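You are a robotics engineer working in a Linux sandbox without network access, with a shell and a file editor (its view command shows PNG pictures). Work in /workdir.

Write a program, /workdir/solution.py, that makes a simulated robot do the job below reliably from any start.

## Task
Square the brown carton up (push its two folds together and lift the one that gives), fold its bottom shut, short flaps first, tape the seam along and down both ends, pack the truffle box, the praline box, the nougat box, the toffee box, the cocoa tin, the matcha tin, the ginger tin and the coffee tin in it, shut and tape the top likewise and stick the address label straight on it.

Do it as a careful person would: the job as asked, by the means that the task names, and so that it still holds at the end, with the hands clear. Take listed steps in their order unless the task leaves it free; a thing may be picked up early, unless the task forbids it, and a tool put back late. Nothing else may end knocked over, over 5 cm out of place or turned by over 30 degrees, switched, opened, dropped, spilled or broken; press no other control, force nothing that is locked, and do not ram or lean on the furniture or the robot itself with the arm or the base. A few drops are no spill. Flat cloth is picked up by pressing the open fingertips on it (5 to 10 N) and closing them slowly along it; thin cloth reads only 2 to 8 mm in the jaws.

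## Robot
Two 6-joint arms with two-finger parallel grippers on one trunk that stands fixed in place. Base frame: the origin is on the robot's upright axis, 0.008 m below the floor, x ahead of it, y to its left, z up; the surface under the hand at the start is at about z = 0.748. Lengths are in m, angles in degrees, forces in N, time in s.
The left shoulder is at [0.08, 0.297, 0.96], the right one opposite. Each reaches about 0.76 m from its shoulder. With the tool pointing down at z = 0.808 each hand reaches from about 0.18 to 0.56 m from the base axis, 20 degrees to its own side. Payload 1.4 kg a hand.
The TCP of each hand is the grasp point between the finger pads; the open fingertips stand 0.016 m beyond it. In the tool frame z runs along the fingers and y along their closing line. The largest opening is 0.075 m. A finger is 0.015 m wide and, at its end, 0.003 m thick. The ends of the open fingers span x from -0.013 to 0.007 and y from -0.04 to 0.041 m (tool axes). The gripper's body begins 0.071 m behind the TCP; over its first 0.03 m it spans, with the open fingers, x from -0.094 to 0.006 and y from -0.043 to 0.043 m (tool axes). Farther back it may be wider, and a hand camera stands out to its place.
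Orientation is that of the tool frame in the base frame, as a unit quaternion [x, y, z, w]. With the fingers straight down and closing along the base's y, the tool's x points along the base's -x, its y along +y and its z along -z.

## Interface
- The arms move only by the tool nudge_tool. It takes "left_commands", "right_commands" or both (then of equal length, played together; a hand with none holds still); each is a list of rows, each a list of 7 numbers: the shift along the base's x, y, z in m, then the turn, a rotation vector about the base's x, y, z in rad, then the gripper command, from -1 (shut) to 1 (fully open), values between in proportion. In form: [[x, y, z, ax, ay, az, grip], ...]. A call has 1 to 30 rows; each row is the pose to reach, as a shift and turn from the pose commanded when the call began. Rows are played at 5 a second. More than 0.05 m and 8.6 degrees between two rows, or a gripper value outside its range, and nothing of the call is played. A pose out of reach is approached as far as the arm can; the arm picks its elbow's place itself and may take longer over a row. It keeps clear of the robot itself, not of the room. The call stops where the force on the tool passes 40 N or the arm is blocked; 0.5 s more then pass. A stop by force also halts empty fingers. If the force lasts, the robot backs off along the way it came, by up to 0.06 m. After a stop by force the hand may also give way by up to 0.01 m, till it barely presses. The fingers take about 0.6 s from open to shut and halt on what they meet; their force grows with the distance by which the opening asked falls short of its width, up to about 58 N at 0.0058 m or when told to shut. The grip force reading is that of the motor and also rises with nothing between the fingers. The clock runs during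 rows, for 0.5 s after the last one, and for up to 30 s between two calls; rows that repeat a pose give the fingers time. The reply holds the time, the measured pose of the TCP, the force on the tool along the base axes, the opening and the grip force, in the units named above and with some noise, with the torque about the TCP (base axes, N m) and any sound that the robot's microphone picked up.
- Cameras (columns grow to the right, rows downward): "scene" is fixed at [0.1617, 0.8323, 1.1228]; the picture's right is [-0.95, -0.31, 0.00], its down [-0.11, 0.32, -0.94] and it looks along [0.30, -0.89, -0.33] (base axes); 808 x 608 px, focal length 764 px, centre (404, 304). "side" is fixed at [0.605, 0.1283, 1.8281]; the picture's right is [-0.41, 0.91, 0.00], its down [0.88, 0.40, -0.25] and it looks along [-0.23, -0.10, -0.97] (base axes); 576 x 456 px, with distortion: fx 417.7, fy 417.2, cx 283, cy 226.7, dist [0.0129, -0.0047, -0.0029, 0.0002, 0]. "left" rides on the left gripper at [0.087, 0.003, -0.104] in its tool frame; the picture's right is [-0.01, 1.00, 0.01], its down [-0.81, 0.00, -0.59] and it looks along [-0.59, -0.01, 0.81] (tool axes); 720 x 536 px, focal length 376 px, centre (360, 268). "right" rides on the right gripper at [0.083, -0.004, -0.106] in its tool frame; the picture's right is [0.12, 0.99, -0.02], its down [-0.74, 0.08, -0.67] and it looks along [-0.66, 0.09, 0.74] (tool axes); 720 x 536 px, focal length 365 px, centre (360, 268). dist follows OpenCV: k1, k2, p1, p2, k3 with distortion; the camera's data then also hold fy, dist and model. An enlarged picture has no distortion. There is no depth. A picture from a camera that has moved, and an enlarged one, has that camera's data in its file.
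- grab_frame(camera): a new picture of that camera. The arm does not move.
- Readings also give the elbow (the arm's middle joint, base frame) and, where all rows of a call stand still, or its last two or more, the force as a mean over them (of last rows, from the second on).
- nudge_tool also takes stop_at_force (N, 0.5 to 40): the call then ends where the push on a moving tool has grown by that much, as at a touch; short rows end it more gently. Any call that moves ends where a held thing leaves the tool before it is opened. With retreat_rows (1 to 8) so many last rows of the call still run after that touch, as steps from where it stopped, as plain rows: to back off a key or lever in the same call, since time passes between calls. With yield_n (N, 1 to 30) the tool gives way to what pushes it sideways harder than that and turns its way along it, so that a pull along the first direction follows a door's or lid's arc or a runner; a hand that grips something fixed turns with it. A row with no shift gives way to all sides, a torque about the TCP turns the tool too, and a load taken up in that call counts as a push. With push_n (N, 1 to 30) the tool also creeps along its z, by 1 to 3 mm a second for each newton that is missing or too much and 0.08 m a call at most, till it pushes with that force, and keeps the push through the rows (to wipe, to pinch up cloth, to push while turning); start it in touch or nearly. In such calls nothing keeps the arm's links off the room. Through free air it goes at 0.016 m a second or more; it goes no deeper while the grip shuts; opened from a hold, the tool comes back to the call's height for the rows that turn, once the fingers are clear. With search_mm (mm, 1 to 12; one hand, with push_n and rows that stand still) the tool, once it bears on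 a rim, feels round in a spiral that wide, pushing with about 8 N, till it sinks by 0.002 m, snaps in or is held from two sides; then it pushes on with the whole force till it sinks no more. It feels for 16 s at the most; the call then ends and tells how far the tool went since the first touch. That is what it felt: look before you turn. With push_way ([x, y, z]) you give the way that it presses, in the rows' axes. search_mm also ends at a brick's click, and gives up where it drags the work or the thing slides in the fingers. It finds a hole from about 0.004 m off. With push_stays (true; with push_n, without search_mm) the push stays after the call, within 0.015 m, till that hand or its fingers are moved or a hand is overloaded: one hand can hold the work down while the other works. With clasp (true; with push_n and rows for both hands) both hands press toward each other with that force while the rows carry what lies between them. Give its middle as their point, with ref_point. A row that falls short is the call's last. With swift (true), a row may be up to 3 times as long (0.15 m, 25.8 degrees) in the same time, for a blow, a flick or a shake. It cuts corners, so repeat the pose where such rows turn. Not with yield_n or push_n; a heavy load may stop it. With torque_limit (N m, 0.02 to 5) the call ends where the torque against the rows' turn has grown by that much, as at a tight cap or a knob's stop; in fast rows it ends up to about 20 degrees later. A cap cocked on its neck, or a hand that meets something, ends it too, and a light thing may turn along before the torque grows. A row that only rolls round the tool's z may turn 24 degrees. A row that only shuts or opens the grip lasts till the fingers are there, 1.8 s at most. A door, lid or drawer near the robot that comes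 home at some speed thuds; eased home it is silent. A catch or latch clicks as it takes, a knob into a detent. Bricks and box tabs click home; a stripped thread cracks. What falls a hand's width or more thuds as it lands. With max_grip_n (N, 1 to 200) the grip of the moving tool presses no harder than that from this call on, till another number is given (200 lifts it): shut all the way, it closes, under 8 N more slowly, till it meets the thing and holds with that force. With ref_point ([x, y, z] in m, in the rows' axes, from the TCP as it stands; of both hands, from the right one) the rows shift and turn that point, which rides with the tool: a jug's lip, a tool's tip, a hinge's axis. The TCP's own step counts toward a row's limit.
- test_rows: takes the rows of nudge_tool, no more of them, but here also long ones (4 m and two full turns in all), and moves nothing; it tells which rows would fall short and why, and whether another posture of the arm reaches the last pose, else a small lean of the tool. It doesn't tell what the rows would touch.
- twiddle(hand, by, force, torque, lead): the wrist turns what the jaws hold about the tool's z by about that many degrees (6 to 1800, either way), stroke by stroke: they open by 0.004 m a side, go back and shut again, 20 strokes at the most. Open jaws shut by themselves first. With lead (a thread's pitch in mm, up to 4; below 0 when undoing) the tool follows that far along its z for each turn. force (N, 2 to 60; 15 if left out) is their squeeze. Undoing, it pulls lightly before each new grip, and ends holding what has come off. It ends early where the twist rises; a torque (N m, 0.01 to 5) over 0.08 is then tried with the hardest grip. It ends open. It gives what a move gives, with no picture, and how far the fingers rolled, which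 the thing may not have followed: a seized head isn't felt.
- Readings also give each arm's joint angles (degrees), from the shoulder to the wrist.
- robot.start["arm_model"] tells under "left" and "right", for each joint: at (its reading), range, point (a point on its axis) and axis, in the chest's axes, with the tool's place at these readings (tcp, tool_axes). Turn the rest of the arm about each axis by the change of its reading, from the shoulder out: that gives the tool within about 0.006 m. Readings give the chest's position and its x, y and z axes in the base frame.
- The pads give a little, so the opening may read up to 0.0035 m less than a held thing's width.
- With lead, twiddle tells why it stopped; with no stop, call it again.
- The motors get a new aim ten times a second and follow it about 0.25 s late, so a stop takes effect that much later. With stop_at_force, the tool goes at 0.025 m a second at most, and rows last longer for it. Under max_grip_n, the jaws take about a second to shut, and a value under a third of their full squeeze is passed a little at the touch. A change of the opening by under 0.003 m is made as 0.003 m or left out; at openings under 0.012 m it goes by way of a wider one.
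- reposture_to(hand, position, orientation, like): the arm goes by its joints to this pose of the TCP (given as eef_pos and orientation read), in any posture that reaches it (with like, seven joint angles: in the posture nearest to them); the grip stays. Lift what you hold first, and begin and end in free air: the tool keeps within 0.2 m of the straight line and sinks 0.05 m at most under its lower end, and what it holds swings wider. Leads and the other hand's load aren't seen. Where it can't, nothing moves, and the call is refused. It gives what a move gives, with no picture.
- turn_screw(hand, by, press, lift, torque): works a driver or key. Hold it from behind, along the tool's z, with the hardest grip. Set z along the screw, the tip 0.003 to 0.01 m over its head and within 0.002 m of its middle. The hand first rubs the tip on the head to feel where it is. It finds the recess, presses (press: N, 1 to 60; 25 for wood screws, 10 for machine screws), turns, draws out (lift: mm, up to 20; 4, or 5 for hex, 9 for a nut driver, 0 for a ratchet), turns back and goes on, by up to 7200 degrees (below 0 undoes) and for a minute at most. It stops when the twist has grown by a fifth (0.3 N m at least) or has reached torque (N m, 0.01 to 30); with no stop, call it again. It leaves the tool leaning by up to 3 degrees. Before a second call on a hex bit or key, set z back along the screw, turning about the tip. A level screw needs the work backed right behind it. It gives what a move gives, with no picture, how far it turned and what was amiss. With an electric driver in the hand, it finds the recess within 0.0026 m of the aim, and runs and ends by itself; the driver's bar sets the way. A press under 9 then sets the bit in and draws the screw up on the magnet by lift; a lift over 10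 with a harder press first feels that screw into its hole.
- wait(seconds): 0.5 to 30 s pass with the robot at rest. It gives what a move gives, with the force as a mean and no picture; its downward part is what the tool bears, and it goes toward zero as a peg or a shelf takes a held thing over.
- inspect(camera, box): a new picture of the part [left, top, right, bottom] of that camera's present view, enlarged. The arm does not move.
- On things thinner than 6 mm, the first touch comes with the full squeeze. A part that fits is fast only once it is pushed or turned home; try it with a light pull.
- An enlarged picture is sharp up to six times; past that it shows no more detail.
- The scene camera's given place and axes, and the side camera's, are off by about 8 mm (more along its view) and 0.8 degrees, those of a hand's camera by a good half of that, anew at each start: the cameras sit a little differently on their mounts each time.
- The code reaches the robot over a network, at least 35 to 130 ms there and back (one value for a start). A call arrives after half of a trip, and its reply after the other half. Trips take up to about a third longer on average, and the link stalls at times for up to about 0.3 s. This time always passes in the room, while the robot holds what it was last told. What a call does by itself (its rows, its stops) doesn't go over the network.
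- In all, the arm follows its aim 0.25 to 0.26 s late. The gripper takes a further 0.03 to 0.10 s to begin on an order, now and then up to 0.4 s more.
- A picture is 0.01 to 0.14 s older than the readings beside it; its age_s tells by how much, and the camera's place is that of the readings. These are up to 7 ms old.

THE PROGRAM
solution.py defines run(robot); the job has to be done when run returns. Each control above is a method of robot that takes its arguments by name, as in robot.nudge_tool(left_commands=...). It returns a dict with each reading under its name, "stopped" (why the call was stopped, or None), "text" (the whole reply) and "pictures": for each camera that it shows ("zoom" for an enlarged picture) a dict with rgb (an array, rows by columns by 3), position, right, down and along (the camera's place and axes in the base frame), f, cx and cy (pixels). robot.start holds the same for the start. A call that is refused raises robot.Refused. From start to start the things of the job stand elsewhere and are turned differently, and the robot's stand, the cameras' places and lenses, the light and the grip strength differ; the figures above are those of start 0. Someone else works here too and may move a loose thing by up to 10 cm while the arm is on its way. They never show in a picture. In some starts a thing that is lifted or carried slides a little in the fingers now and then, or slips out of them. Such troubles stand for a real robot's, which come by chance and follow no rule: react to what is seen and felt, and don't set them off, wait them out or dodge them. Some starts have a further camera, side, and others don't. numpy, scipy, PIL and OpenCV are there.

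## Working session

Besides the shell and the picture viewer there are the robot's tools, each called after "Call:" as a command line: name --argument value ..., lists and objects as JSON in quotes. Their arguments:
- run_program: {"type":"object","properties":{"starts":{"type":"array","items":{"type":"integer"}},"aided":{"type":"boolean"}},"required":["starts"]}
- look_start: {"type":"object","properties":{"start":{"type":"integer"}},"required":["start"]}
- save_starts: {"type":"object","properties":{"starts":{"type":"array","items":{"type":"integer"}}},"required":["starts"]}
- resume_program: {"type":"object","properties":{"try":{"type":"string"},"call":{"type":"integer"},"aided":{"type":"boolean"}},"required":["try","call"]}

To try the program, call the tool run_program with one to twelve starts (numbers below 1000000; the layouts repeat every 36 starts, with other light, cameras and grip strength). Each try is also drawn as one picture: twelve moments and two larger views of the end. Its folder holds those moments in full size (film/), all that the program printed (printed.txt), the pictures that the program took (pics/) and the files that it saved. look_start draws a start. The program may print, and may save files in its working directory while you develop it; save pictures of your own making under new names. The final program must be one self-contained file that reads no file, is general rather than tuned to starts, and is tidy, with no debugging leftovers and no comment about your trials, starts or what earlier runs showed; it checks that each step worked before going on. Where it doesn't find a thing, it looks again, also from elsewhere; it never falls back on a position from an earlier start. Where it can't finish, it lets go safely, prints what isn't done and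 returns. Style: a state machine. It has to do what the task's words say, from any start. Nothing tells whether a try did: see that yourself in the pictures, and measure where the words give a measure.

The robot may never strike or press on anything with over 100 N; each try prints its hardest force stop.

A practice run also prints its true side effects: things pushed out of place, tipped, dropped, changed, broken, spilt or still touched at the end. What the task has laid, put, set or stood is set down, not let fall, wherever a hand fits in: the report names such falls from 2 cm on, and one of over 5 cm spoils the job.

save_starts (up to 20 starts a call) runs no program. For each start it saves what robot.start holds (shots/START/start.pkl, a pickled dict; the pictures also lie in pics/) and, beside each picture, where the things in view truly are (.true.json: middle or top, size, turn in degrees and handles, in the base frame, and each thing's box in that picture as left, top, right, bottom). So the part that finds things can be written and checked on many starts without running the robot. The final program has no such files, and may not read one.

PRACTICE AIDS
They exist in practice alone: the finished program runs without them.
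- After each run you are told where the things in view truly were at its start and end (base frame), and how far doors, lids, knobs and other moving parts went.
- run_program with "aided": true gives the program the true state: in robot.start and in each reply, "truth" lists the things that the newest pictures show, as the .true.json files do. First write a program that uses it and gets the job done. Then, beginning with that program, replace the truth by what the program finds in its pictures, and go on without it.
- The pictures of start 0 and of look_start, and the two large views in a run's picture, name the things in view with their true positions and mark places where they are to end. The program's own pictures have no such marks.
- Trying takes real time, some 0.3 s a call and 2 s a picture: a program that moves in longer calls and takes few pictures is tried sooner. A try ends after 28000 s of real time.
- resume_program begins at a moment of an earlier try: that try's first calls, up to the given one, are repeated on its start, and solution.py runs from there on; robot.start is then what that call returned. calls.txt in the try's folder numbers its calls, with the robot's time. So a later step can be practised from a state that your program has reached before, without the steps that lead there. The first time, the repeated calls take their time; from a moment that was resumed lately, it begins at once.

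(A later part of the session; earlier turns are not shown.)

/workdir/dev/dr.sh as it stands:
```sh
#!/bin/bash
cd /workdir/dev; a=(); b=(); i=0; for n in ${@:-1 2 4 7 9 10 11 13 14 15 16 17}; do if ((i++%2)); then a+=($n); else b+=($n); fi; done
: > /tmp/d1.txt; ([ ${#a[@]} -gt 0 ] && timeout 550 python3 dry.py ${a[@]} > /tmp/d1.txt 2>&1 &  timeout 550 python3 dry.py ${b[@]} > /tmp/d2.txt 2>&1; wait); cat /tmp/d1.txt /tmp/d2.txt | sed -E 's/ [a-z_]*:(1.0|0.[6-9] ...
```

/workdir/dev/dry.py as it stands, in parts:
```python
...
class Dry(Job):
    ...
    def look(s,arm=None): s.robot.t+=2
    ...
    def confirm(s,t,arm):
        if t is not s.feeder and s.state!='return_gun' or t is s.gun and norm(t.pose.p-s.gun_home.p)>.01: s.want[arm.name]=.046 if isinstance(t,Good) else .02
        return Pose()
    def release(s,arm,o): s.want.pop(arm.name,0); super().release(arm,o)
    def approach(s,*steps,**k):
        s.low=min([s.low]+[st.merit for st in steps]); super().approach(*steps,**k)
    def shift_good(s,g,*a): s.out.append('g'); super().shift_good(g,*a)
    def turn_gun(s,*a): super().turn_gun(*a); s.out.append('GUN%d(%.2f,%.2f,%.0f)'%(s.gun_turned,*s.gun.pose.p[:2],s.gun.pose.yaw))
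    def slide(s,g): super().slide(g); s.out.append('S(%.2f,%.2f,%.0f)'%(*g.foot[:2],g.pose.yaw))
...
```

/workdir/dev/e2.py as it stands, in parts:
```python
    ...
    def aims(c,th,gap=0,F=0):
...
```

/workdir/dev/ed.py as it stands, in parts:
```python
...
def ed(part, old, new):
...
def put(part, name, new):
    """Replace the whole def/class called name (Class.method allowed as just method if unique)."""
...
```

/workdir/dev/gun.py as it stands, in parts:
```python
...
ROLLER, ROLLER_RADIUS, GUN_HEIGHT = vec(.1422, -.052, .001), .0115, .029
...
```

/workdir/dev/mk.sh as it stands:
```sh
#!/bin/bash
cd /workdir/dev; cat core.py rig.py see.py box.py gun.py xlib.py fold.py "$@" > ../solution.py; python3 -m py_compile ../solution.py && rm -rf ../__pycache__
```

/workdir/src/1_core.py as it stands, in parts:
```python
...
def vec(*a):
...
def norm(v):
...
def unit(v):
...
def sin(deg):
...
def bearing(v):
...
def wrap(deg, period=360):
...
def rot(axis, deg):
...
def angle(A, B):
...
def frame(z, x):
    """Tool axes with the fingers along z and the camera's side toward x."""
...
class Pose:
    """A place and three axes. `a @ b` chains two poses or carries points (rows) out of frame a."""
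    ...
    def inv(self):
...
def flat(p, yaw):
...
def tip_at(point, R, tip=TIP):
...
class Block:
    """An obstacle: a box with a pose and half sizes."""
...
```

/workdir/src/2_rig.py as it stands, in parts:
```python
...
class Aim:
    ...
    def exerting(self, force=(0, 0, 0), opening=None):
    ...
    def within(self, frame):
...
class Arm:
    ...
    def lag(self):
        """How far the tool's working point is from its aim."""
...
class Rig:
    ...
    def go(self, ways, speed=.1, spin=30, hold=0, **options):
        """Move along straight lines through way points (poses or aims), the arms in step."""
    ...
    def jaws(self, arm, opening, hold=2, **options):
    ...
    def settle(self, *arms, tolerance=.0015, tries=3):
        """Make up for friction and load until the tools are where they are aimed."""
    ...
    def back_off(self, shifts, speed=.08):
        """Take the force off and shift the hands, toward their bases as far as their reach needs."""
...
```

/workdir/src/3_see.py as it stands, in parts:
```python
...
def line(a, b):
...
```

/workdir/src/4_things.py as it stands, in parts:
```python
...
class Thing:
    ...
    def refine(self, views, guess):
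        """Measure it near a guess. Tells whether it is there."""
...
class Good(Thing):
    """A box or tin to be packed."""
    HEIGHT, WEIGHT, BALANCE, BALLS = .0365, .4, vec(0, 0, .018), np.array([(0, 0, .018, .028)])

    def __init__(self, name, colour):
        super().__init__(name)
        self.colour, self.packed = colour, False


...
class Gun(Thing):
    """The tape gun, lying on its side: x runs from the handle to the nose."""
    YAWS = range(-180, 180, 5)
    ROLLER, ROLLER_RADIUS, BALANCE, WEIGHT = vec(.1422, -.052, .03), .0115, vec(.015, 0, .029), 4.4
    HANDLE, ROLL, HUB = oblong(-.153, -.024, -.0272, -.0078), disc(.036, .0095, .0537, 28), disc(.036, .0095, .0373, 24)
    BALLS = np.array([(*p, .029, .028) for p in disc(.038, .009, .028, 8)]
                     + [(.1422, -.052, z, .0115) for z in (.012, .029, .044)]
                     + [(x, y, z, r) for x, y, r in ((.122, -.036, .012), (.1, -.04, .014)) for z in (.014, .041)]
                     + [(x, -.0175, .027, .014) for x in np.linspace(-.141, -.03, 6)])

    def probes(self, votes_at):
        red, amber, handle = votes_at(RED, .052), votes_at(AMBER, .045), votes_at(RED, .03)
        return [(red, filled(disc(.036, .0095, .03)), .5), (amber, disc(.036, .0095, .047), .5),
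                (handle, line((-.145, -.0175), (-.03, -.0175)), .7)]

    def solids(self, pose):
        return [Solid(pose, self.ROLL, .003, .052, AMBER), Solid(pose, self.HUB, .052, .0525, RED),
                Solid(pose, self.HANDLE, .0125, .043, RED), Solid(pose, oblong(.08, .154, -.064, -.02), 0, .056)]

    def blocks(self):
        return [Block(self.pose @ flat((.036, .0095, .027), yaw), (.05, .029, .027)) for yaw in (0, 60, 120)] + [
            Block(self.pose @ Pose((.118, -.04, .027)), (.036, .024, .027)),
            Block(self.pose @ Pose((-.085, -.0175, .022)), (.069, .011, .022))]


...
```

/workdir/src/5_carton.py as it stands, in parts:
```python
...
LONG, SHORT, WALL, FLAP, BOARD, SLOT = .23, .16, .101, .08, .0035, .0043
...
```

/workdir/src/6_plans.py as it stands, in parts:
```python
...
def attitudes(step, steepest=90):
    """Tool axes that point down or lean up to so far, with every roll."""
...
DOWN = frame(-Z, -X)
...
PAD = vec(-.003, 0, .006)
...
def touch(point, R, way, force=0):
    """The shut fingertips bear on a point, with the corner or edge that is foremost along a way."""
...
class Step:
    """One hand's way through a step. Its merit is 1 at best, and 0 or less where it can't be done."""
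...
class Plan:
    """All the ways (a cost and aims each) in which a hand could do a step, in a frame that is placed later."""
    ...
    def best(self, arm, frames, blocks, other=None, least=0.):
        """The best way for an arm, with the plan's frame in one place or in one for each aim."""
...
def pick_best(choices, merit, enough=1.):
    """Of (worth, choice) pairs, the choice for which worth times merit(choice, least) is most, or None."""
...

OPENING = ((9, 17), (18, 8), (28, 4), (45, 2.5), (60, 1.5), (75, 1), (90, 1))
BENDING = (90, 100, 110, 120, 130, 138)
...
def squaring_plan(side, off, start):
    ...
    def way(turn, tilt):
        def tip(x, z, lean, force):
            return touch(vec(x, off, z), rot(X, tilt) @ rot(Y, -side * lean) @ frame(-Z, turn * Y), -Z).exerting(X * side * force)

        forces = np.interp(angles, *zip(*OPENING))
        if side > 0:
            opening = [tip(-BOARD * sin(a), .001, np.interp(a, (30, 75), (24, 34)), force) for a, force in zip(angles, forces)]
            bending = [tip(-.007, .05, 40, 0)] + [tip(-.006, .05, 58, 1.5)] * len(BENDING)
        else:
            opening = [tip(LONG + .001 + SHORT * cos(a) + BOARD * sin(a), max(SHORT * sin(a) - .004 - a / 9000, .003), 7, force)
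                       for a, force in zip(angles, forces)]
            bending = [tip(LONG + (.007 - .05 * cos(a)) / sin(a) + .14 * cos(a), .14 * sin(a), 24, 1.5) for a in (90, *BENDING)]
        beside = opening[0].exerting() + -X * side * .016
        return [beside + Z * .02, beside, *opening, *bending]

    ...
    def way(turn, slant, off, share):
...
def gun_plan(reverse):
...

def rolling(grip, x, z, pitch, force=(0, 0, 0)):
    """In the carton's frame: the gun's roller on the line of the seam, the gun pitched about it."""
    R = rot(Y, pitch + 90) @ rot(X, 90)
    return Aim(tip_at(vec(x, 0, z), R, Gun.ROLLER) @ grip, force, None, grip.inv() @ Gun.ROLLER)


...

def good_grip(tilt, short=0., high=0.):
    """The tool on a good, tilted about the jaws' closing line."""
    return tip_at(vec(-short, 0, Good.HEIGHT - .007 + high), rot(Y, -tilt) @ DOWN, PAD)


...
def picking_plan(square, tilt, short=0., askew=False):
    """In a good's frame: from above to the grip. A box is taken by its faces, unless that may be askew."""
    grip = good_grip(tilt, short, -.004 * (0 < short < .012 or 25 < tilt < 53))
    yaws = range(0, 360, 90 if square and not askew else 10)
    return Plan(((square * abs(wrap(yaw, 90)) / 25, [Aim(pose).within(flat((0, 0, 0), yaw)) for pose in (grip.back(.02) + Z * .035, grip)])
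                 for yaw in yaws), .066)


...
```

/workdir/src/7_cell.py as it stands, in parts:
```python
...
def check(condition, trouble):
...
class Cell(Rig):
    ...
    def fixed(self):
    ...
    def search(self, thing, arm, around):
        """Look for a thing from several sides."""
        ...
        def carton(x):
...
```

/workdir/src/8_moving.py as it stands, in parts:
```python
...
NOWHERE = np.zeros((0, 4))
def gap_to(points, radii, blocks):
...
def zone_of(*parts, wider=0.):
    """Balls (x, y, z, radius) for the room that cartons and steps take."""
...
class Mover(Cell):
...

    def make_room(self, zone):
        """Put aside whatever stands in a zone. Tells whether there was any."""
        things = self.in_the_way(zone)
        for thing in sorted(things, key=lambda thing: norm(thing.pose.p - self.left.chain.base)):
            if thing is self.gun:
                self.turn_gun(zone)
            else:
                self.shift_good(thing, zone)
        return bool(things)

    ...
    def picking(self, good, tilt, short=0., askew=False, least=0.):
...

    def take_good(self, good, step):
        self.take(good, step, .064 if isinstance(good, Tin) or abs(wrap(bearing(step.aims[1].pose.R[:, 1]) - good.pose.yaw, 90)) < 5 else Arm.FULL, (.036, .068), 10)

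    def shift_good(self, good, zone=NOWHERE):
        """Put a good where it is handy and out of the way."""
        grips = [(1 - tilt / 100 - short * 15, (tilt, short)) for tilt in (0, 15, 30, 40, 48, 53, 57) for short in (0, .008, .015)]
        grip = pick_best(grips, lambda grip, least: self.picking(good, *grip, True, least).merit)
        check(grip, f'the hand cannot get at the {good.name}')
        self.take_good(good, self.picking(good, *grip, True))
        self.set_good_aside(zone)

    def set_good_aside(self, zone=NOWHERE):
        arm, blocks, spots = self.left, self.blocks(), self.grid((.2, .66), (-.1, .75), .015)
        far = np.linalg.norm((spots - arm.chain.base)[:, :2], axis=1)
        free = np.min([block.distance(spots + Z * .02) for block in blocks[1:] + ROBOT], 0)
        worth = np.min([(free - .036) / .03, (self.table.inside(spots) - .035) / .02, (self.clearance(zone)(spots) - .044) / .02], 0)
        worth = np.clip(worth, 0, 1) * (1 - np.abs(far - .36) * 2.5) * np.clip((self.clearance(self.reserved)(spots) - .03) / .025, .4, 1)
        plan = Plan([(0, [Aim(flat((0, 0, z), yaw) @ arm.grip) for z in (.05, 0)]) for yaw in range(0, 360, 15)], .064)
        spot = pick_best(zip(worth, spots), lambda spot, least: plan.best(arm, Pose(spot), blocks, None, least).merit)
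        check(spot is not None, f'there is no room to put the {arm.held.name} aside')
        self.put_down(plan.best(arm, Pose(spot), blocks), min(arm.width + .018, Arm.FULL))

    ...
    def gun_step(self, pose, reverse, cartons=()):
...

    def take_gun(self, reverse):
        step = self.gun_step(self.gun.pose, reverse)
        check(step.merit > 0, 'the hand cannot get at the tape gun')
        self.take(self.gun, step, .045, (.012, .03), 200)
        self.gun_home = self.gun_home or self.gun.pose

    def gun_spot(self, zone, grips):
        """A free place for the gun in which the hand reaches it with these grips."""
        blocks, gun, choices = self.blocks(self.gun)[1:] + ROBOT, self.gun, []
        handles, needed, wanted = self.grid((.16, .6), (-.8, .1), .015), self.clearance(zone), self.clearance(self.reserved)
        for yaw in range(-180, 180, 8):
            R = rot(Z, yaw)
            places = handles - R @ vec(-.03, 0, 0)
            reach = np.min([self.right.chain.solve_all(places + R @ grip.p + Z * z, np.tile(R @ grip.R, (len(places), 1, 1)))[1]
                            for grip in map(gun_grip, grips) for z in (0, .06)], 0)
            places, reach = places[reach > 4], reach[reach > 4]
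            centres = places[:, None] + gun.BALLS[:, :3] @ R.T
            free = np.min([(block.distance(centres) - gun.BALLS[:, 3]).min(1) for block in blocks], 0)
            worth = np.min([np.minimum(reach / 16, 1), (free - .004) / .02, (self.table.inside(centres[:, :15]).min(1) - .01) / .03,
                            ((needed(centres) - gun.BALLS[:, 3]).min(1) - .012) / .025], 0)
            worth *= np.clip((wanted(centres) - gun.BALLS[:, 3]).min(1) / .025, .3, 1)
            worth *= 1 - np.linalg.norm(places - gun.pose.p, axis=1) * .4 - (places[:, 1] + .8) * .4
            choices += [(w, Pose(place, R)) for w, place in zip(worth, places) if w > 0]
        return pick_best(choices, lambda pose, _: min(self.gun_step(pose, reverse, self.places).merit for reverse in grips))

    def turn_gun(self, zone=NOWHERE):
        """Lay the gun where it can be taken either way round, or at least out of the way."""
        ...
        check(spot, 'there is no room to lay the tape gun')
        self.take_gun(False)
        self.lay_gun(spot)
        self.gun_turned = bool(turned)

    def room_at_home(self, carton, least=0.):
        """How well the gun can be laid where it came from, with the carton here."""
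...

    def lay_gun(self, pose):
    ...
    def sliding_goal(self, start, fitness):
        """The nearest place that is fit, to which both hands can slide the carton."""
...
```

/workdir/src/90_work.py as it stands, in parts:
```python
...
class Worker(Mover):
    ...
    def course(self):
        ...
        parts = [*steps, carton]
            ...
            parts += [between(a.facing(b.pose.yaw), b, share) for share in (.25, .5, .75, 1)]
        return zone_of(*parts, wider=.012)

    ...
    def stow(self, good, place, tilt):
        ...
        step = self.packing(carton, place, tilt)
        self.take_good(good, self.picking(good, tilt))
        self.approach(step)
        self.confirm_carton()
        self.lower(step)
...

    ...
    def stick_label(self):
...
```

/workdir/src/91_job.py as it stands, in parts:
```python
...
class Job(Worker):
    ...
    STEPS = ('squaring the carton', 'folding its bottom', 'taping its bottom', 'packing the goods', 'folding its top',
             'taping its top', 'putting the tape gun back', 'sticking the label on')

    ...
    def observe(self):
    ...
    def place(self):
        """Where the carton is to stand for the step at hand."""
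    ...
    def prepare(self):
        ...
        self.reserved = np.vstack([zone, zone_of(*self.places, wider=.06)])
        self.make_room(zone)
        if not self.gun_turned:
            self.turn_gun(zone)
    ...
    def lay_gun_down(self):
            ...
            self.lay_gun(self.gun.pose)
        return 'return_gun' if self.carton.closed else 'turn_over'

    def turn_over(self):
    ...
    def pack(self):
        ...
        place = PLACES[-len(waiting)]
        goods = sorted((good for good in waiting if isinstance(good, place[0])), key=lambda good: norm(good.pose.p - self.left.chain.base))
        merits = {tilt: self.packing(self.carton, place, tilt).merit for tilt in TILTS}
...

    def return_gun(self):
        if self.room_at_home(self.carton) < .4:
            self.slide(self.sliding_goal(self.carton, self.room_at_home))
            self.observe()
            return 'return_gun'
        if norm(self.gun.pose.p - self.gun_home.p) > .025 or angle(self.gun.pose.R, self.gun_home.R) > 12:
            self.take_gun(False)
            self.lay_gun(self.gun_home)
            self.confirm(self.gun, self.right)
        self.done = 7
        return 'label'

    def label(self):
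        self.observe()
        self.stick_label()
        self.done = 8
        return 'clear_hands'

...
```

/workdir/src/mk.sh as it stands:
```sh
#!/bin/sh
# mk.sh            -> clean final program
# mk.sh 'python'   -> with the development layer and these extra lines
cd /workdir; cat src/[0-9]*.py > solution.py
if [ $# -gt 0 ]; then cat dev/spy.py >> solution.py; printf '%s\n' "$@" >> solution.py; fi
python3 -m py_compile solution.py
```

```bash
cd /workdir/dev; python3 - <<'E'
from ed import *
ed(6,"OPENING = ((9, 17), (18, 8), (28, 4), (45, 2.5), (60, 1.5), (75, 1), (90, 1))","OPENING = ((9, 18), (18, 15), (30, 9), (45, 6), (60, 4), (75, 3), (90, 2.5))")
ed(6,'''        def tip(x, z, lean, force):
            return touch(vec(x, off, z), rot(X, tilt) @ rot(Y, -side * lean) @ frame(-Z, turn * Y), -Z).exerting(X * side * force)
''','''        def tip(x, z, lean, force, down=0):
            return touch(vec(x, off, z), rot(X, tilt) @ rot(Y, -side * lean) @ frame(-Z, turn * Y), -Z).exerting((side * force, 0, -down))
''')
ed(6,"np.interp(a, (30, 75), (24, 34)), force) for","np.interp(a, (30, 75), (24, 34)), force, force / 6) for")
ed(6,"tip(-.006, .05, 58, 1.5)] * len(BENDING)","tip(-.006, .05, 58, a / 35) for a in BENDING]")
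ed(6,".14 * sin(a), 24, 1.5) for a",".14 * sin(a), 24, a / 35) for a")
ed(6,'''def good_grip(tilt, short=0., high=0.):
    """The tool on a good, tilted about the jaws' closing line."""
    return tip_at(vec(-short, 0, Good.HEIGHT - .007 + high), rot(Y, -tilt) @ DOWN, PAD)
''','''def good_grip(tilt, short=0.):
    """The tool on a good, tilted about the jaws' closing line. Tilted far, it takes the rim, to keep its camera off the table."""
    below = np.interp(tilt, (20, 30, 45, 53, 57, 59), (.007, .011, .011, .005, -.001, -.005))
    return tip_at(vec(-short, 0, Good.HEIGHT - below), rot(Y, -tilt) @ DOWN, PAD)
''')
ed(6,"good_grip(tilt, short, -.004 * (0 < short < .012 or 25 < tilt < 53))","good_grip(tilt, short)")
ed(6,'''def rolling(''','''@cache
def nudging_plan(far):
    """In the gun's frame: the fingertips come down behind the roll and push it ahead."""
    return Plan((1 + R[2, 2] + abs(R[0, 0]) / 4, [touch(vec(x, .016, z), R, X) for x, z in ((-.035, .08), (-.035, .03), (far - .018, .03))])
                for R in attitudes(15, 30) if R[0, 2] > .1 and abs(R[0, 0]) < .5)


def rolling(''')
put(8,'take','''
    def grasp(self, thing, step, opening, force):
        arm = step.arm
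        self.approach(step, opening=opening)
        slip = self.confirm(thing, arm)
        above, there = (aim.within(slip) for aim in step.aims)
        self.go({arm: [above, there]}, speed=.07, hold=1)
        self.settle(arm, tries=2)
        check(norm(arm.lag()) < .007, f'the hand does not get down to the {thing.name}')
        self.jaws(arm, 0, hold=5, max_grip_n=force)
        check(thing.WIDTHS[0] < arm.width < thing.WIDTHS[1], f'the {thing.name} is not in the jaws')
        arm.held, arm.grip = thing, thing.pose.inv() @ there.pose

    def lift(self, arm):
        self.back_off({arm: Z * .04 - arm.aim.pose.R[:, 2] * .015}, .06)
        check(arm.width > arm.held.WIDTHS[0], f'the {arm.held.name} slipped from the jaws')
''')
put(8,'take_good','''
    def take_good(self, good, step):
        askew = isinstance(good, Box) and abs(wrap(bearing(step.aims[1].pose.R[:, 1]) - good.pose.yaw, 90)) > 5
        self.grasp(good, step, Arm.FULL if askew else .064, 10)
''')
put(8,'shift_good','''
    def shift_good(self, good, zone=NOWHERE):
        """Put a good where it is handy and out of the way. One that the hand barely reaches is first drawn nearer."""
        grips = [(1 - tilt / 100 - short * 15, (tilt, short)) for tilt in (0, 15, 30, 40, 48, 53, 57, 59) for short in (0, .007, .013)]
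        grip, arm = pick_best(grips, lambda grip, least: self.picking(good, *grip, True, least).merit), self.left
        check(grip, f'the hand cannot get at the {good.name}')
        self.take_good(good, self.picking(good, *grip, True))
        if grip[0] > 50 or grip[1] > .01:
            self.go({arm: arm.aim + unit((arm.chain.base - good.pose.p) * (1, 1, 0)) * .06}, speed=.04, hold=1)
            self.release(arm, Arm.FULL)
            self.back_off({arm: Z * .05})
        else:
            self.lift(arm)
            self.set_good_aside(zone)
''')
put(8,'take_gun','''
    def take_gun(self, reverse):
        step = self.gun_step(self.gun.pose, reverse)
        check(step.merit > 0, 'the hand cannot get at the tape gun')
        self.grasp(self.gun, step, .045, 200)
        self.gun_home = self.gun_home or self.gun.pose
        self.lift(self.right)

    def nudge_gun(self):
        """Push the gun ahead until the hand has room at its handle."""
        arm, gun = self.right, self.gun
        far = next((far for far in (.02, .03, .04, .05, .06, .08) if self.gun_step(gun.pose @ Pose(X * (far - .008)), False).merit > .3), None)
        step = nudging_plan(far).best(arm, gun.pose, self.blocks(gun)) if far else Step()
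        check(step.merit > 0, 'the hand cannot get at the tape gun')
        self.approach(step, opening=0)
        slip = self.confirm(gun, arm)
        self.gun_home = self.gun_home or gun.pose
        _, behind, ahead = (aim.within(slip) for aim in step.aims)
        self.go({arm: [behind, ahead.exerting(gun.pose.R[:, 0] * 2)]}, speed=.04, hold=1)
        self.settle(arm, tolerance=.004, tries=1)
        gun.pose = gun.pose @ Pose(X * far)
        self.back_off({arm: Z * .06 - gun.pose.R[:, 0] * .02})
        if not gun.refine([self.look(arm)], gun.pose):
            self.search(gun, arm, gun.pose.p)
''')
ed(8,'''        self.take_gun(False)
        self.lay_gun(spot)''','''        if self.gun_step(self.gun.pose, False).merit < .1:
            self.nudge_gun()
        self.take_gun(False)
        self.lay_gun(spot)''')
put(8,'room_at_home','''
    def home_for_gun(self, carton):
        """The gun's own place, or one close by that the hand has more room at, and its merit with the carton here."""
        blocks, column = self.fixed() + carton.blocks(), [Block(flat(carton.foot, carton.pose.yaw), (LONG / 2, SHORT / 2, 1))]

        def merit(pose, least=0.):
            balls = self.gun.balls(pose)
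            room = min(gap_to(balls[:, :3], balls[:, 3], column) / .04, gap_to(balls[:, :3], balls[:, 3], blocks[1:]) / .01)
            return min(room, gun_plan(False).best(self.right, pose, blocks, None, least).merit) if room > least else 0

        pose = pick_best([(1 - norm((x, y)) * 20 - abs(turn) / 50, self.gun_home @ flat((x, y, 0), turn)) for x, y, turn in product(
            (-.01, 0, .01, .02, .03), (-.01, 0, .01), (-16, -8, 0, 8, 16))], merit, .6)
        return pose, merit(pose) if pose else 0
''')
ed(4,'''    HEIGHT, WEIGHT, BALANCE, BALLS = .0365, .4, vec(0, 0, .018), np.array([(0, 0, .018, .028)])''','''    HEIGHT, WEIGHT, WIDTHS, BALANCE, BALLS = .0365, .4, (.036, .068), vec(0, 0, .018), np.array([(0, 0, .018, .028)])''')
ed(4,'''    YAWS = range(-180, 180, 5)
    ROLLER''','''    YAWS, WIDTHS = range(-180, 180, 5), (.012, .03)
    ROLLER''')
ed(90,'''        self.take_good(good, self.picking(good, tilt))
''','''        self.take_good(good, self.picking(good, tilt))
        self.lift(arm)
''')
ed(90,"        return zone_of(*parts, wider=.012)","        return np.vstack([zone_of(*parts, wider=.012), [(*self.feeder.pose @ (-X * far), .03) for far in (.05, .09, .13)]])")
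put(91,'return_gun','''
    def return_gun(self):
        if norm(self.gun.pose.p - self.gun_home.p) < .04 and angle(self.gun.pose.R, self.gun_home.R) < 23:
            self.done = 8
            return 'clear_hands'
        pose, merit = self.home_for_gun(self.carton)
        if merit > .3:
            self.take_gun(False)
            self.lay_gun(pose)
            self.confirm(self.gun, self.right)
        else:
            self.slide(self.sliding_goal(self.observe(), lambda goal, _: self.home_for_gun(goal)[1] * 1.5))
            self.observe()
        return 'return_gun'
''')
ed(91,'''        self.stick_label()
        self.done = 8
        return 'clear_hands\'''','''        self.stick_label()
        self.done = 7
        return 'return_gun\'''')
ed(91,"'putting the tape gun back', 'sticking the label on')","'sticking the label on', 'putting the tape gun back')")
ed(91,"return 'return_gun' if self.carton.closed else 'turn_over'\n",'''return 'label' if self.carton.closed else 'gather'

    def gather(self):
        """Bring the goods near that the hand could not take straight into the carton."""
        for good in sorted(self.goods, key=lambda good: norm(good.pose.p - self.left.chain.base)):
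            blocks = self.blocks(good, self.carton) + self.place.blocks()
            if min(picking_plan(isinstance(good, Box), tilt).best(self.left, good.pose, blocks).merit for tilt in (0, 10)) < .35:
                self.shift_good(good, zone_of(self.place, wider=.02))
                return 'gather'
        return 'turn_over'
''')
ed(91,"        self.make_room(zone)\n        if not","        if self.make_room(zone):\n            return 'prepare'\n        if not")
ed('dry.py',"    def release(","    def nudge_gun(s):\n        s.gun.refine=lambda *a: True; s.out.append('N'); super().nudge_gun(); s.want.clear()\n    def release(")
E
./dr.sh; cd ..; src/mk.sh "def UNTIL(job): return job.state=='tape' or sum(job.failures.values())>2"
```

```text
2 FAIL gather: loop @[] cpu 11 sim 830 g g g GUN1(.29,-.58,20) square:.3 S(.46,.14,-98) C(.41,.15,-98) C(.45,-.13,-47) g g g g g g g g g g g g g g g g g g g g g g g g g
7 ok cpu 14 sim 1283 g g GUN1(.34,-.71,20) C(.43,-.13,-47) g g g C(.40,.03,-120) C(.48,-.13,-47)
10 FAIL gather: loop @[] cpu 7 sim 825 g g g g GUN1(.44,-.65,20) square:.1 C(.43,-.13,-47) g g g g g g g g g g g g g g g g g g g g g g g g g
13 FAIL gather: loop @[] cpu 7 sim 784 g g GUN1(.43,-.65,20) prepare:.5 C(.48,-.13,-47) g g g g g g g g g g g g g g g g g g g g g g g g g
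15 FAIL gather: loop @[] cpu 7 sim 787 g GUN1(.44,-.65,20) square:.4 C(.48,-.13,-47) g g g g g g g g g g g g g g g g g g g g g g g g g
17 ok cpu 13 sim 1279 g GUN1(.42,-.53,36) square:.3 C(.43,-.13,-47) g g C(.42,.05,-120) set_up:.4 C(.48,-.13,-47) S(.43,-.07,-47) return_gun:.3
1 FAIL gather: loop @[] cpu 11 sim 772 g GUN1(.37,-.67,28) C(.45,-.13,-47) g g g g g g g g g g g g g g g g g g g g g g g g g
4 FAIL gather: loop @[] cpu 8 sim 827 g g g GUN1(.25,-.60,4) S(.37,.14,-84) C(.32,.13,-84) C(.43,-.13,-47) stand:.5 g g g g g g g g g g g g g g g g g g g g g g g g g
9 ok cpu 14 sim 1301 g g g N GUN1(.32,-.70,20) C(.43,-.13,-47) g g C(.40,.02,-120) C(.48,-.13,-47)
11 ok cpu 11 sim 1325 g g GUN1(.48,-.46,44) square:.4 C(.45,-.13,-47) g g g g g g gather:.4 C(.43,.05,-120) set_up:.5 C(.48,-.13,-47)
14 FAIL gather: loop @[] cpu 7 sim 850 g g g g g GUN1(.50,-.59,-108) S(.40,.02,-95) C(.35,.02,-95) C(.43,-.13,-47) g g g g g g g g g g g g g g g g g g g g g g g g g
16 FAIL gather: loop @[] cpu 7 sim 792 g g GUN1(.44,-.59,28) square:.3 C(.43,-.13,-47) g g g g g g g g g g g g g g g g g g g g g g g g g
```

```bash
cd /workdir/dev; python3 - <<'E'
from ed import *
put(91,'gather','''
    def gather(self):
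        """Fetch the far goods while the carton is not in the arm's way."""
        far = [good for good in self.by_distance(self.goods) if norm((good.pose.p - self.left.chain.base)[:2]) > .52]
        if not far:
            return 'turn_over'
        self.shift_good(far[0], zone_of(self.place, wider=.02))
        return 'gather'
''')
ed(8,'''    def make_room(self, zone):''','''    def by_distance(self, things):
        return sorted(things, key=lambda thing: norm(thing.pose.p - self.left.chain.base))

    def make_room(self, zone):''')
ed(8,"for thing in sorted(things, key=lambda thing: norm(thing.pose.p - self.left.chain.base)):","for thing in self.by_distance(things):")
ed(91,"goods = sorted((good for good in waiting if isinstance(good, place[0])), key=lambda good: norm(good.pose.p - self.left.chain.base))","goods = self.by_distance(good for good in waiting if isinstance(good, place[0]))")
ed(8,"(1 - np.abs(far - .36) * 2.5)","(1 - (np.abs(far - .35) / .14) ** 2)")
E
./dr.sh; cd ..; src/mk.sh "def UNTIL(job): return job.state=='tape' or sum(job.failures.values())>3"
```

```text
2 ok cpu 18 sim 1381 g g g GUN1(.29,-.58,20) square:.3 S(.46,.14,-98) C(.41,.15,-98) C(.45,-.13,-47) g g g g g gather:.4 C(.43,.03,-120) set_up:.5 C(.48,-.13,-47) S(.49,-.07,-47)
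7 ok cpu 14 sim 1279 g g GUN1(.34,-.71,20) C(.43,-.13,-47) g g g C(.40,.03,-120) C(.48,-.13,-47)
10 ok cpu 13 sim 1347 g g g g GUN1(.44,-.65,20) square:.1 C(.43,-.13,-47) g g C(.42,.05,-120) set_up:.5 C(.48,-.13,-47) label:.3 S(.49,-.10,-47)
13 ok cpu 12 sim 1306 g g GUN1(.43,-.65,20) prepare:.5 C(.48,-.13,-47) g g g g g gather:.3 C(.46,.05,-120) pack:.5 C(.48,-.13,-47)
15 ok cpu 12 sim 1301 g GUN1(.44,-.65,20) square:.4 C(.48,-.13,-47) g g g g g g gather:.0 C(.46,.05,-120) pack:.5 C(.48,-.13,-47)
17 ok cpu 12 sim 1280 g GUN1(.42,-.53,36) square:.3 C(.43,-.13,-47) g g C(.42,.05,-120) set_up:.4 C(.48,-.13,-47) S(.43,-.07,-47) return_gun:.3
1 ok cpu 16 sim 1276 g GUN1(.37,-.67,28) C(.45,-.13,-47) g g g g C(.43,.05,-120) set_up:.5 C(.48,-.13,-47)
4 ok cpu 13 sim 1321 g g g GUN1(.25,-.60,4) S(.37,.14,-84) C(.32,.13,-84) C(.43,-.13,-47) stand:.5 g C(.42,.05,-120) set_up:.5 C(.48,-.13,-47) label:.3 S(.46,-.10,-47)
9 ok cpu 14 sim 1283 g g g N GUN1(.32,-.70,20) C(.43,-.13,-47) C(.40,.02,-120) g C(.48,-.13,-47)
11 ok cpu 11 sim 1285 g g GUN1(.48,-.46,44) square:.4 C(.45,-.13,-47) g g g g gather:.4 C(.43,.05,-120) set_up:.5 C(.48,-.13,-47)
14 ok cpu 13 sim 1307 g g g g g GUN1(.50,-.59,-108) S(.40,.02,-95) C(.35,.02,-95) C(.43,-.13,-47) g C(.42,.05,-120) set_up:.5 C(.48,-.13,-47)
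16 ok cpu 13 sim 1312 g g GUN1(.44,-.59,28) square:.3 C(.43,-.13,-47) g g C(.42,.05,-120) set_up:.5 C(.48,-.13,-47) S(.46,-.04,-47) return_gun:.5
```

Call:
run_program --starts '[0,1]' --aided true

```text
start 0: the program ran to its end; ended at 302 s after 216 calls; force stops 0; side effects: none; picture: runs/062_start0/film.png
truly, at the start (base frame, m): brown carton middle [0.387, 0.045, 0.749], turned -89.0 degrees; truffle box middle [0.423, 0.257, 0.766], turned -152.0 degrees; brown carton inside top [0.343, 0.044, 0.831], turned -89.0 degrees; praline box middle [0.328, 0.382, 0.766], turned 79.0 degrees; nougat box middle [0.602, 0.26, 0.766], turned 83.0 degrees; toffee box middle [0.51, 0.197, 0.766], turned -107.0 degrees; cocoa tin middle [0.322, 0.272, 0.766], turned 84.0 degrees; matcha tin middle [0.476, 0.336, 0.766], turned -6.0 degrees; ginger tin middle [0.392, 0.38, 0.766], turned 173.0 degrees; coffee tin middle [0.311, 0.206, 0.766], turned 79.0 degrees; address label middle [0.366, -0.559, 0.823], turned -68.0 degrees; brown carton back bottom flap middle [0.3, -0.117, 0.759], turned to 0.0 degrees (shut 90.0, open 0.0); brown carton front bottom flap middle [0.296, 0.043, 0.749], turned to 0.0 degrees (shut 90.0, open 0.0); brown carton left bottom flap middle [0.299, 0.078, 0.756], turned to 0.0 degrees (shut 90.0, open 0.0); brown carton back wall middle [0.391, -0.115, 0.759], turned to 178.0 degrees (shut 90.0, open 0.0); brown carton left wall middle [0.387, 0.08, 0.756], turned to 2.0 degrees (shut 90.0, open 0.0)
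truly, at the end (base frame, m): brown carton middle [0.321, -0.133, 0.879], turned -52.0 degrees; truffle box middle [0.451, 0.443, 0.766], turned -180.0 degrees; brown carton inside top [0.386, -0.083, 0.924], turned -52.0 degrees; praline box middle [0.328, 0.382, 0.766], turned 79.0 degrees; nougat box middle [0.602, 0.26, 0.766], turned 83.0 degrees; toffee box middle [0.357, 0.469, 0.766], turned 180.0 degrees; cocoa tin middle [0.322, 0.272, 0.766], turned 84.0 degrees; matcha tin middle [0.476, 0.336, 0.766], turned -6.0 degrees; ginger tin middle [0.392, 0.38, 0.766], turned 173.0 degrees; coffee tin middle [0.27, 0.485, 0.766], turned 94.0 degrees; address label middle [0.366, -0.559, 0.823], turned -68.0 degrees; brown carton front bottom flap middle [0.32, -0.133, 0.971], turned to -0.9 degrees (shut 90.0, open 0.0); brown carton left bottom flap middle [0.329, -0.019, 0.967], turned to 0.0 degrees (shut 90.0, open 0.0); brown carton right bottom flap middle [0.47, -0.206, 0.967], turned to -0.0 degrees (shut 90.0, open 0.0); brown carton left wall middle [0.329, -0.019, 0.879], turned to 66.4 degrees (shut 90.0, open 0.0); brown carton right wall middle [0.47, -0.205, 0.879], turned to 66.4 degrees (shut 90.0, open 0.0)
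truly, parts that move: brown carton back bottom flap turns from 90 (shut) to 0 (open) degrees: 0 at the start, -17.9 to 1.3 on the way, -3.7 at the end; brown carton front bottom flap turns from 90 (shut) to 0 (open) degrees: 0 at the start, -0.9 to 0.1 on the way, -0.9 at the end; brown carton left bottom flap turns from 90 (shut) to 0 (open) degrees: 0 at the start, 0 to 0 on the way, 0 at the end; brown carton back wall turns from 90 (shut) to 0 (open) degrees: 178 at the start, 112.2 to 178 on the way, 113.6 at the end; brown carton left wall turns from 90 (shut) to 0 (open) degrees: 2 at the start, 2 to 127.4 on the way, 66.4 at the end; brown carton back top flap turns from 90 (shut) to 0 (open) degrees: 0 at the start, 0 to 0.1 on the way, 0.1 at the end; brown carton right wall turns from 90 (shut) to 0 (open) degrees: 2 at the start, 2 to 127.4 on the way, 66.4 at the end; brown carton right bottom flap turns from 90 (shut) to 0 (open) degrees: -0 at the start, -0 to -0 on the way, -0 at the end
gauge (-2,-2,-0) -0.0
= survey -> prepare #43 40s cpu11
  places ['(430,-130)-47', '(415,50)-120', '(445,-85)-50']
= prepare -> prepare #59 82s cpu16
  places ['(430,-130)-47', '(415,50)-120', '(445,-85)-50']
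= prepare -> square #78 116s cpu18
  #82 see 0.88 (386,-38,6) y-89 LY c2 f0/-1/0/-1 | T(387,-37,6) y-89 t0 c2 f-0/0/0/0
= square -> square #101 158s cpu19
  #105 see 0.74 (383,11,75) y-89 LY c63 f-0/-1/-1/-1 | T(383,13,74) y-89 t0 c63 f0/0/0/0
= square -> stand #105 160s cpu19
  #125 truffle box off (4,-2) -1
  #152 see 0.73 (385,38,77) y-92 LY c68 f-1/-2/-3/-2 | T(385,39,77) y-92 t0 c68 f0/0/0/0
= stand -> stand #152 225s cpu22
  #168 see 0.79 (401,-116,131) y-93 UP c64 f-1/-1/1/-5 | T(400,-115,131) y-92 t90 c64 f-0/0/0/-4
= stand -> stand #168 251s cpu23
  #185 see 0.63 (398,-113,132) y-53 UP c66 f-0/2/-1/-5 | T(396,-144,131) y-52 t90 c66 f-0/0/-1/-4
= stand -> stand #185 274s cpu24
stand: the hands cannot take both long flaps
  #192 see 0.65 (398,-113,131) y-53 UP c66 f-0/1/-0/-5 | T(398,-115,131) y-52 t90 c66 f-0/0/-1/-4
= stand -> stand #192 280s cpu25
stand: the hands cannot take both long flaps
  #200 see 0.65 (397,-113,131) y-53 UP c66 f-0/1/-1/-4 | T(398,-115,131) y-52 t90 c66 f-0/0/-1/-4
= stand -> stand #200 287s cpu25
stand: the hands cannot take both long flaps
  #208 see 0.66 (398,-113,131) y-53 UP c66 f-0/1/-1/-4 | T(398,-115,131) y-52 t90 c66 f-0/0/-1/-4
= stand -> stand #208 295s cpu26
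stand: the hands cannot take both long flaps
  #216 see 0.66 (397,-113,131) y-53 UP c66 f-0/1/-0/-4 | T(398,-115,131) y-52 t90 c66 f-0/0/-1/-4
= stand -> stand #216 302s cpu26
Not done: squaring the carton, folding its bottom, taping its bottom, packing the goods, folding its top, taping its top, sticking the label on, putting the tape gun back

start 1: the program ran to its end; ended at 212 s after 166 calls; force stops 0; side effects: none; picture: runs/062_start1/film.png
truly, at the start (base frame, m): brown carton middle [0.449, 0.033, 0.741], turned -77.0 degrees; truffle box middle [0.644, 0.073, 0.757], turned 122.0 degrees; brown carton inside top [0.406, 0.023, 0.823], turned -77.0 degrees; praline box middle [0.416, 0.324, 0.757], turned 47.0 degrees; nougat box middle [0.547, 0.418, 0.757], turned -84.0 degrees; toffee box middle [0.671, 0.206, 0.757], turned -5.0 degrees; cocoa tin middle [0.755, 0.239, 0.758], turned -164.0 degrees; matcha tin middle [0.541, 0.311, 0.758], turned -94.0 degrees; ginger tin middle [0.357, 0.407, 0.758], turned -153.0 degrees; coffee tin middle [0.512, 0.193, 0.758], turned 143.0 degrees; address label middle [0.443, -0.511, 0.814], turned -115.0 degrees; label feeder middle [0.473, -0.525, 0.777], turned -115.0 degrees; red tape gun middle [0.495, -0.345, 0.768], turned -4.0 degrees; brown carton right bottom flap middle [0.407, -0.177, 0.744], turned to -0.0 degrees (shut 90.0, open 0.0); brown carton back bottom flap middle [0.395, -0.143, 0.751], turned to 0.0 degrees (shut 90.0, open 0.0); brown carton left wall middle [0.442, 0.067, 0.748], turned to 2.0 degrees (shut 90.0, open 0.0)
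truly, at the end (base frame, m): brown carton middle [0.367, -0.15, 0.871], turned -48.0 degrees; truffle box middle [0.644, 0.073, 0.757], turned 122.0 degrees; brown carton inside top [0.428, -0.095, 0.915], turned -48.0 degrees; praline box middle [0.416, 0.324, 0.757], turned 47.0 degrees; nougat box middle [0.547, 0.418, 0.757], turned -84.0 degrees; toffee box middle [0.671, 0.206, 0.757], turned -5.0 degrees; cocoa tin middle [0.755, 0.239, 0.758], turned -164.0 degrees; matcha tin middle [0.541, 0.311, 0.758], turned -94.0 degrees; ginger tin middle [0.357, 0.407, 0.758], turned -153.0 degrees; coffee tin middle [0.366, 0.509, 0.758], turned 143.0 degrees; address label middle [0.443, -0.511, 0.814], turned -115.0 degrees; brown carton left bottom flap middle [0.366, -0.034, 0.958], turned to 0.0 degrees (shut 90.0, open 0.0); brown carton front bottom flap middle [0.367, -0.15, 0.962], turned to -0.7 degrees (shut 90.0, open 0.0); brown carton left wall middle [0.366, -0.034, 0.871], turned to 68.1 degrees (shut 90.0, open 0.0); brown carton back bottom flap middle [0.52, -0.091, 0.962], turned to -1.0 degrees (shut 90.0, open 0.0); brown carton right bottom flap middle [0.522, -0.208, 0.958], turned to 0.0 degrees (shut 90.0, open 0.0)
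truly, parts that move: brown carton right bottom flap turns from 90 (shut) to 0 (open) degrees: -0 at the start, -0 to -0 on the way, 0 at the end; brown carton back bottom flap turns from 90 (shut) to 0 (open) degrees: 0 at the start, -13 to 0.9 on the way, -1 at the end; brown carton left wall turns from 90 (shut) to 0 (open) degrees: 2 at the start, 2 to 129.3 on the way, 68.1 at the end; brown carton front bottom flap turns from 90 (shut) to 0 (open) degrees: 0 at the start, -0.7 to 0.1 on the way, -0.7 at the end; brown carton back wall turns from 90 (shut) to 0 (open) degrees: 178 at the start, 111.9 to 178 on the way, 111.9 at the end; brown carton left bottom flap turns from 90 (shut) to 0 (open) degrees: 0 at the start, 0 to 0 on the way, 0 at the end; brown carton left top flap turns from 90 (shut) to 0 (open) degrees: 0 at the start, 0 to 0 on the way, 0 at the end; brown carton front top flap turns from 90 (shut) to 0 (open) degrees: 0 at the start, 0 to 0 on the way, 0 at the end
gauge (0,1,3) -0.1
= survey -> prepare #43 35s cpu11
  places ['(445,-130)-47', '(430,50)-120', '(475,-130)-47']
= prepare -> prepare #77 101s cpu16
  places ['(445,-130)-47', '(430,50)-120', '(475,-130)-47']
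= prepare -> square #77 101s cpu17
  #81 see 0.91 (466,-43,7) y-77 LY c2 f-0/2/-1/0 | T(467,-44,7) y-77 t0 c2 f-0/0/0/0
= square -> square #101 144s cpu18
  #105 see 0.69 (452,6,77) y-78 LY c65 f0/2/-0/1 | T(452,7,76) y-78 t0 c65 f0/0/0/0
= square -> stand #105 146s cpu18
  #120 see 0.71 (446,-122,130) y-47 UP c61 f0/1/-1/-1 | T(442,-123,132) y-48 t90 c60 f0/0/0/-1
= stand -> stand #120 169s cpu19
stand: the hands cannot take both long flaps
  #128 see 0.64 (443,-122,131) y-47 UP c60 f-0/2/-1/-2 | T(442,-123,132) y-48 t90 c60 f0/0/0/-1
= stand -> stand #128 176s cpu20
  #144 see 0.71 (447,-118,131) y-48 UP c68 f1/1/-2/-1 | T(444,-119,132) y-48 t90 c68 f0/0/-1/-1
= stand -> stand #144 195s cpu21
stand: the hands cannot take both long flaps
  #152 see 0.64 (446,-117,131) y-47 UP c68 f-0/2/-1/-2 | T(444,-119,132) y-48 t90 c68 f0/0/-1/-1
= stand -> stand #152 202s cpu21
stand: the hands cannot take both long flaps
  #159 see 0.63 (444,-118,131) y-48 UP c68 f0/2/-1/-1 | T(444,-119,132) y-48 t90 c68 f0/0/-1/-1
= stand -> stand #159 207s cpu22
stand: the hands cannot take both long flaps
  #166 see 0.67 (445,-118,131) y-48 UP c68 f0/1/-1/-1 | T(444,-119,132) y-48 t90 c68 f0/0/-1/-1
= stand -> stand #166 212s cpu22
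Not done: squaring the carton, folding its bottom, taping its bottom, packing the goods, folding its top, taping its top, sticking the label on, putting the tape gun back
```

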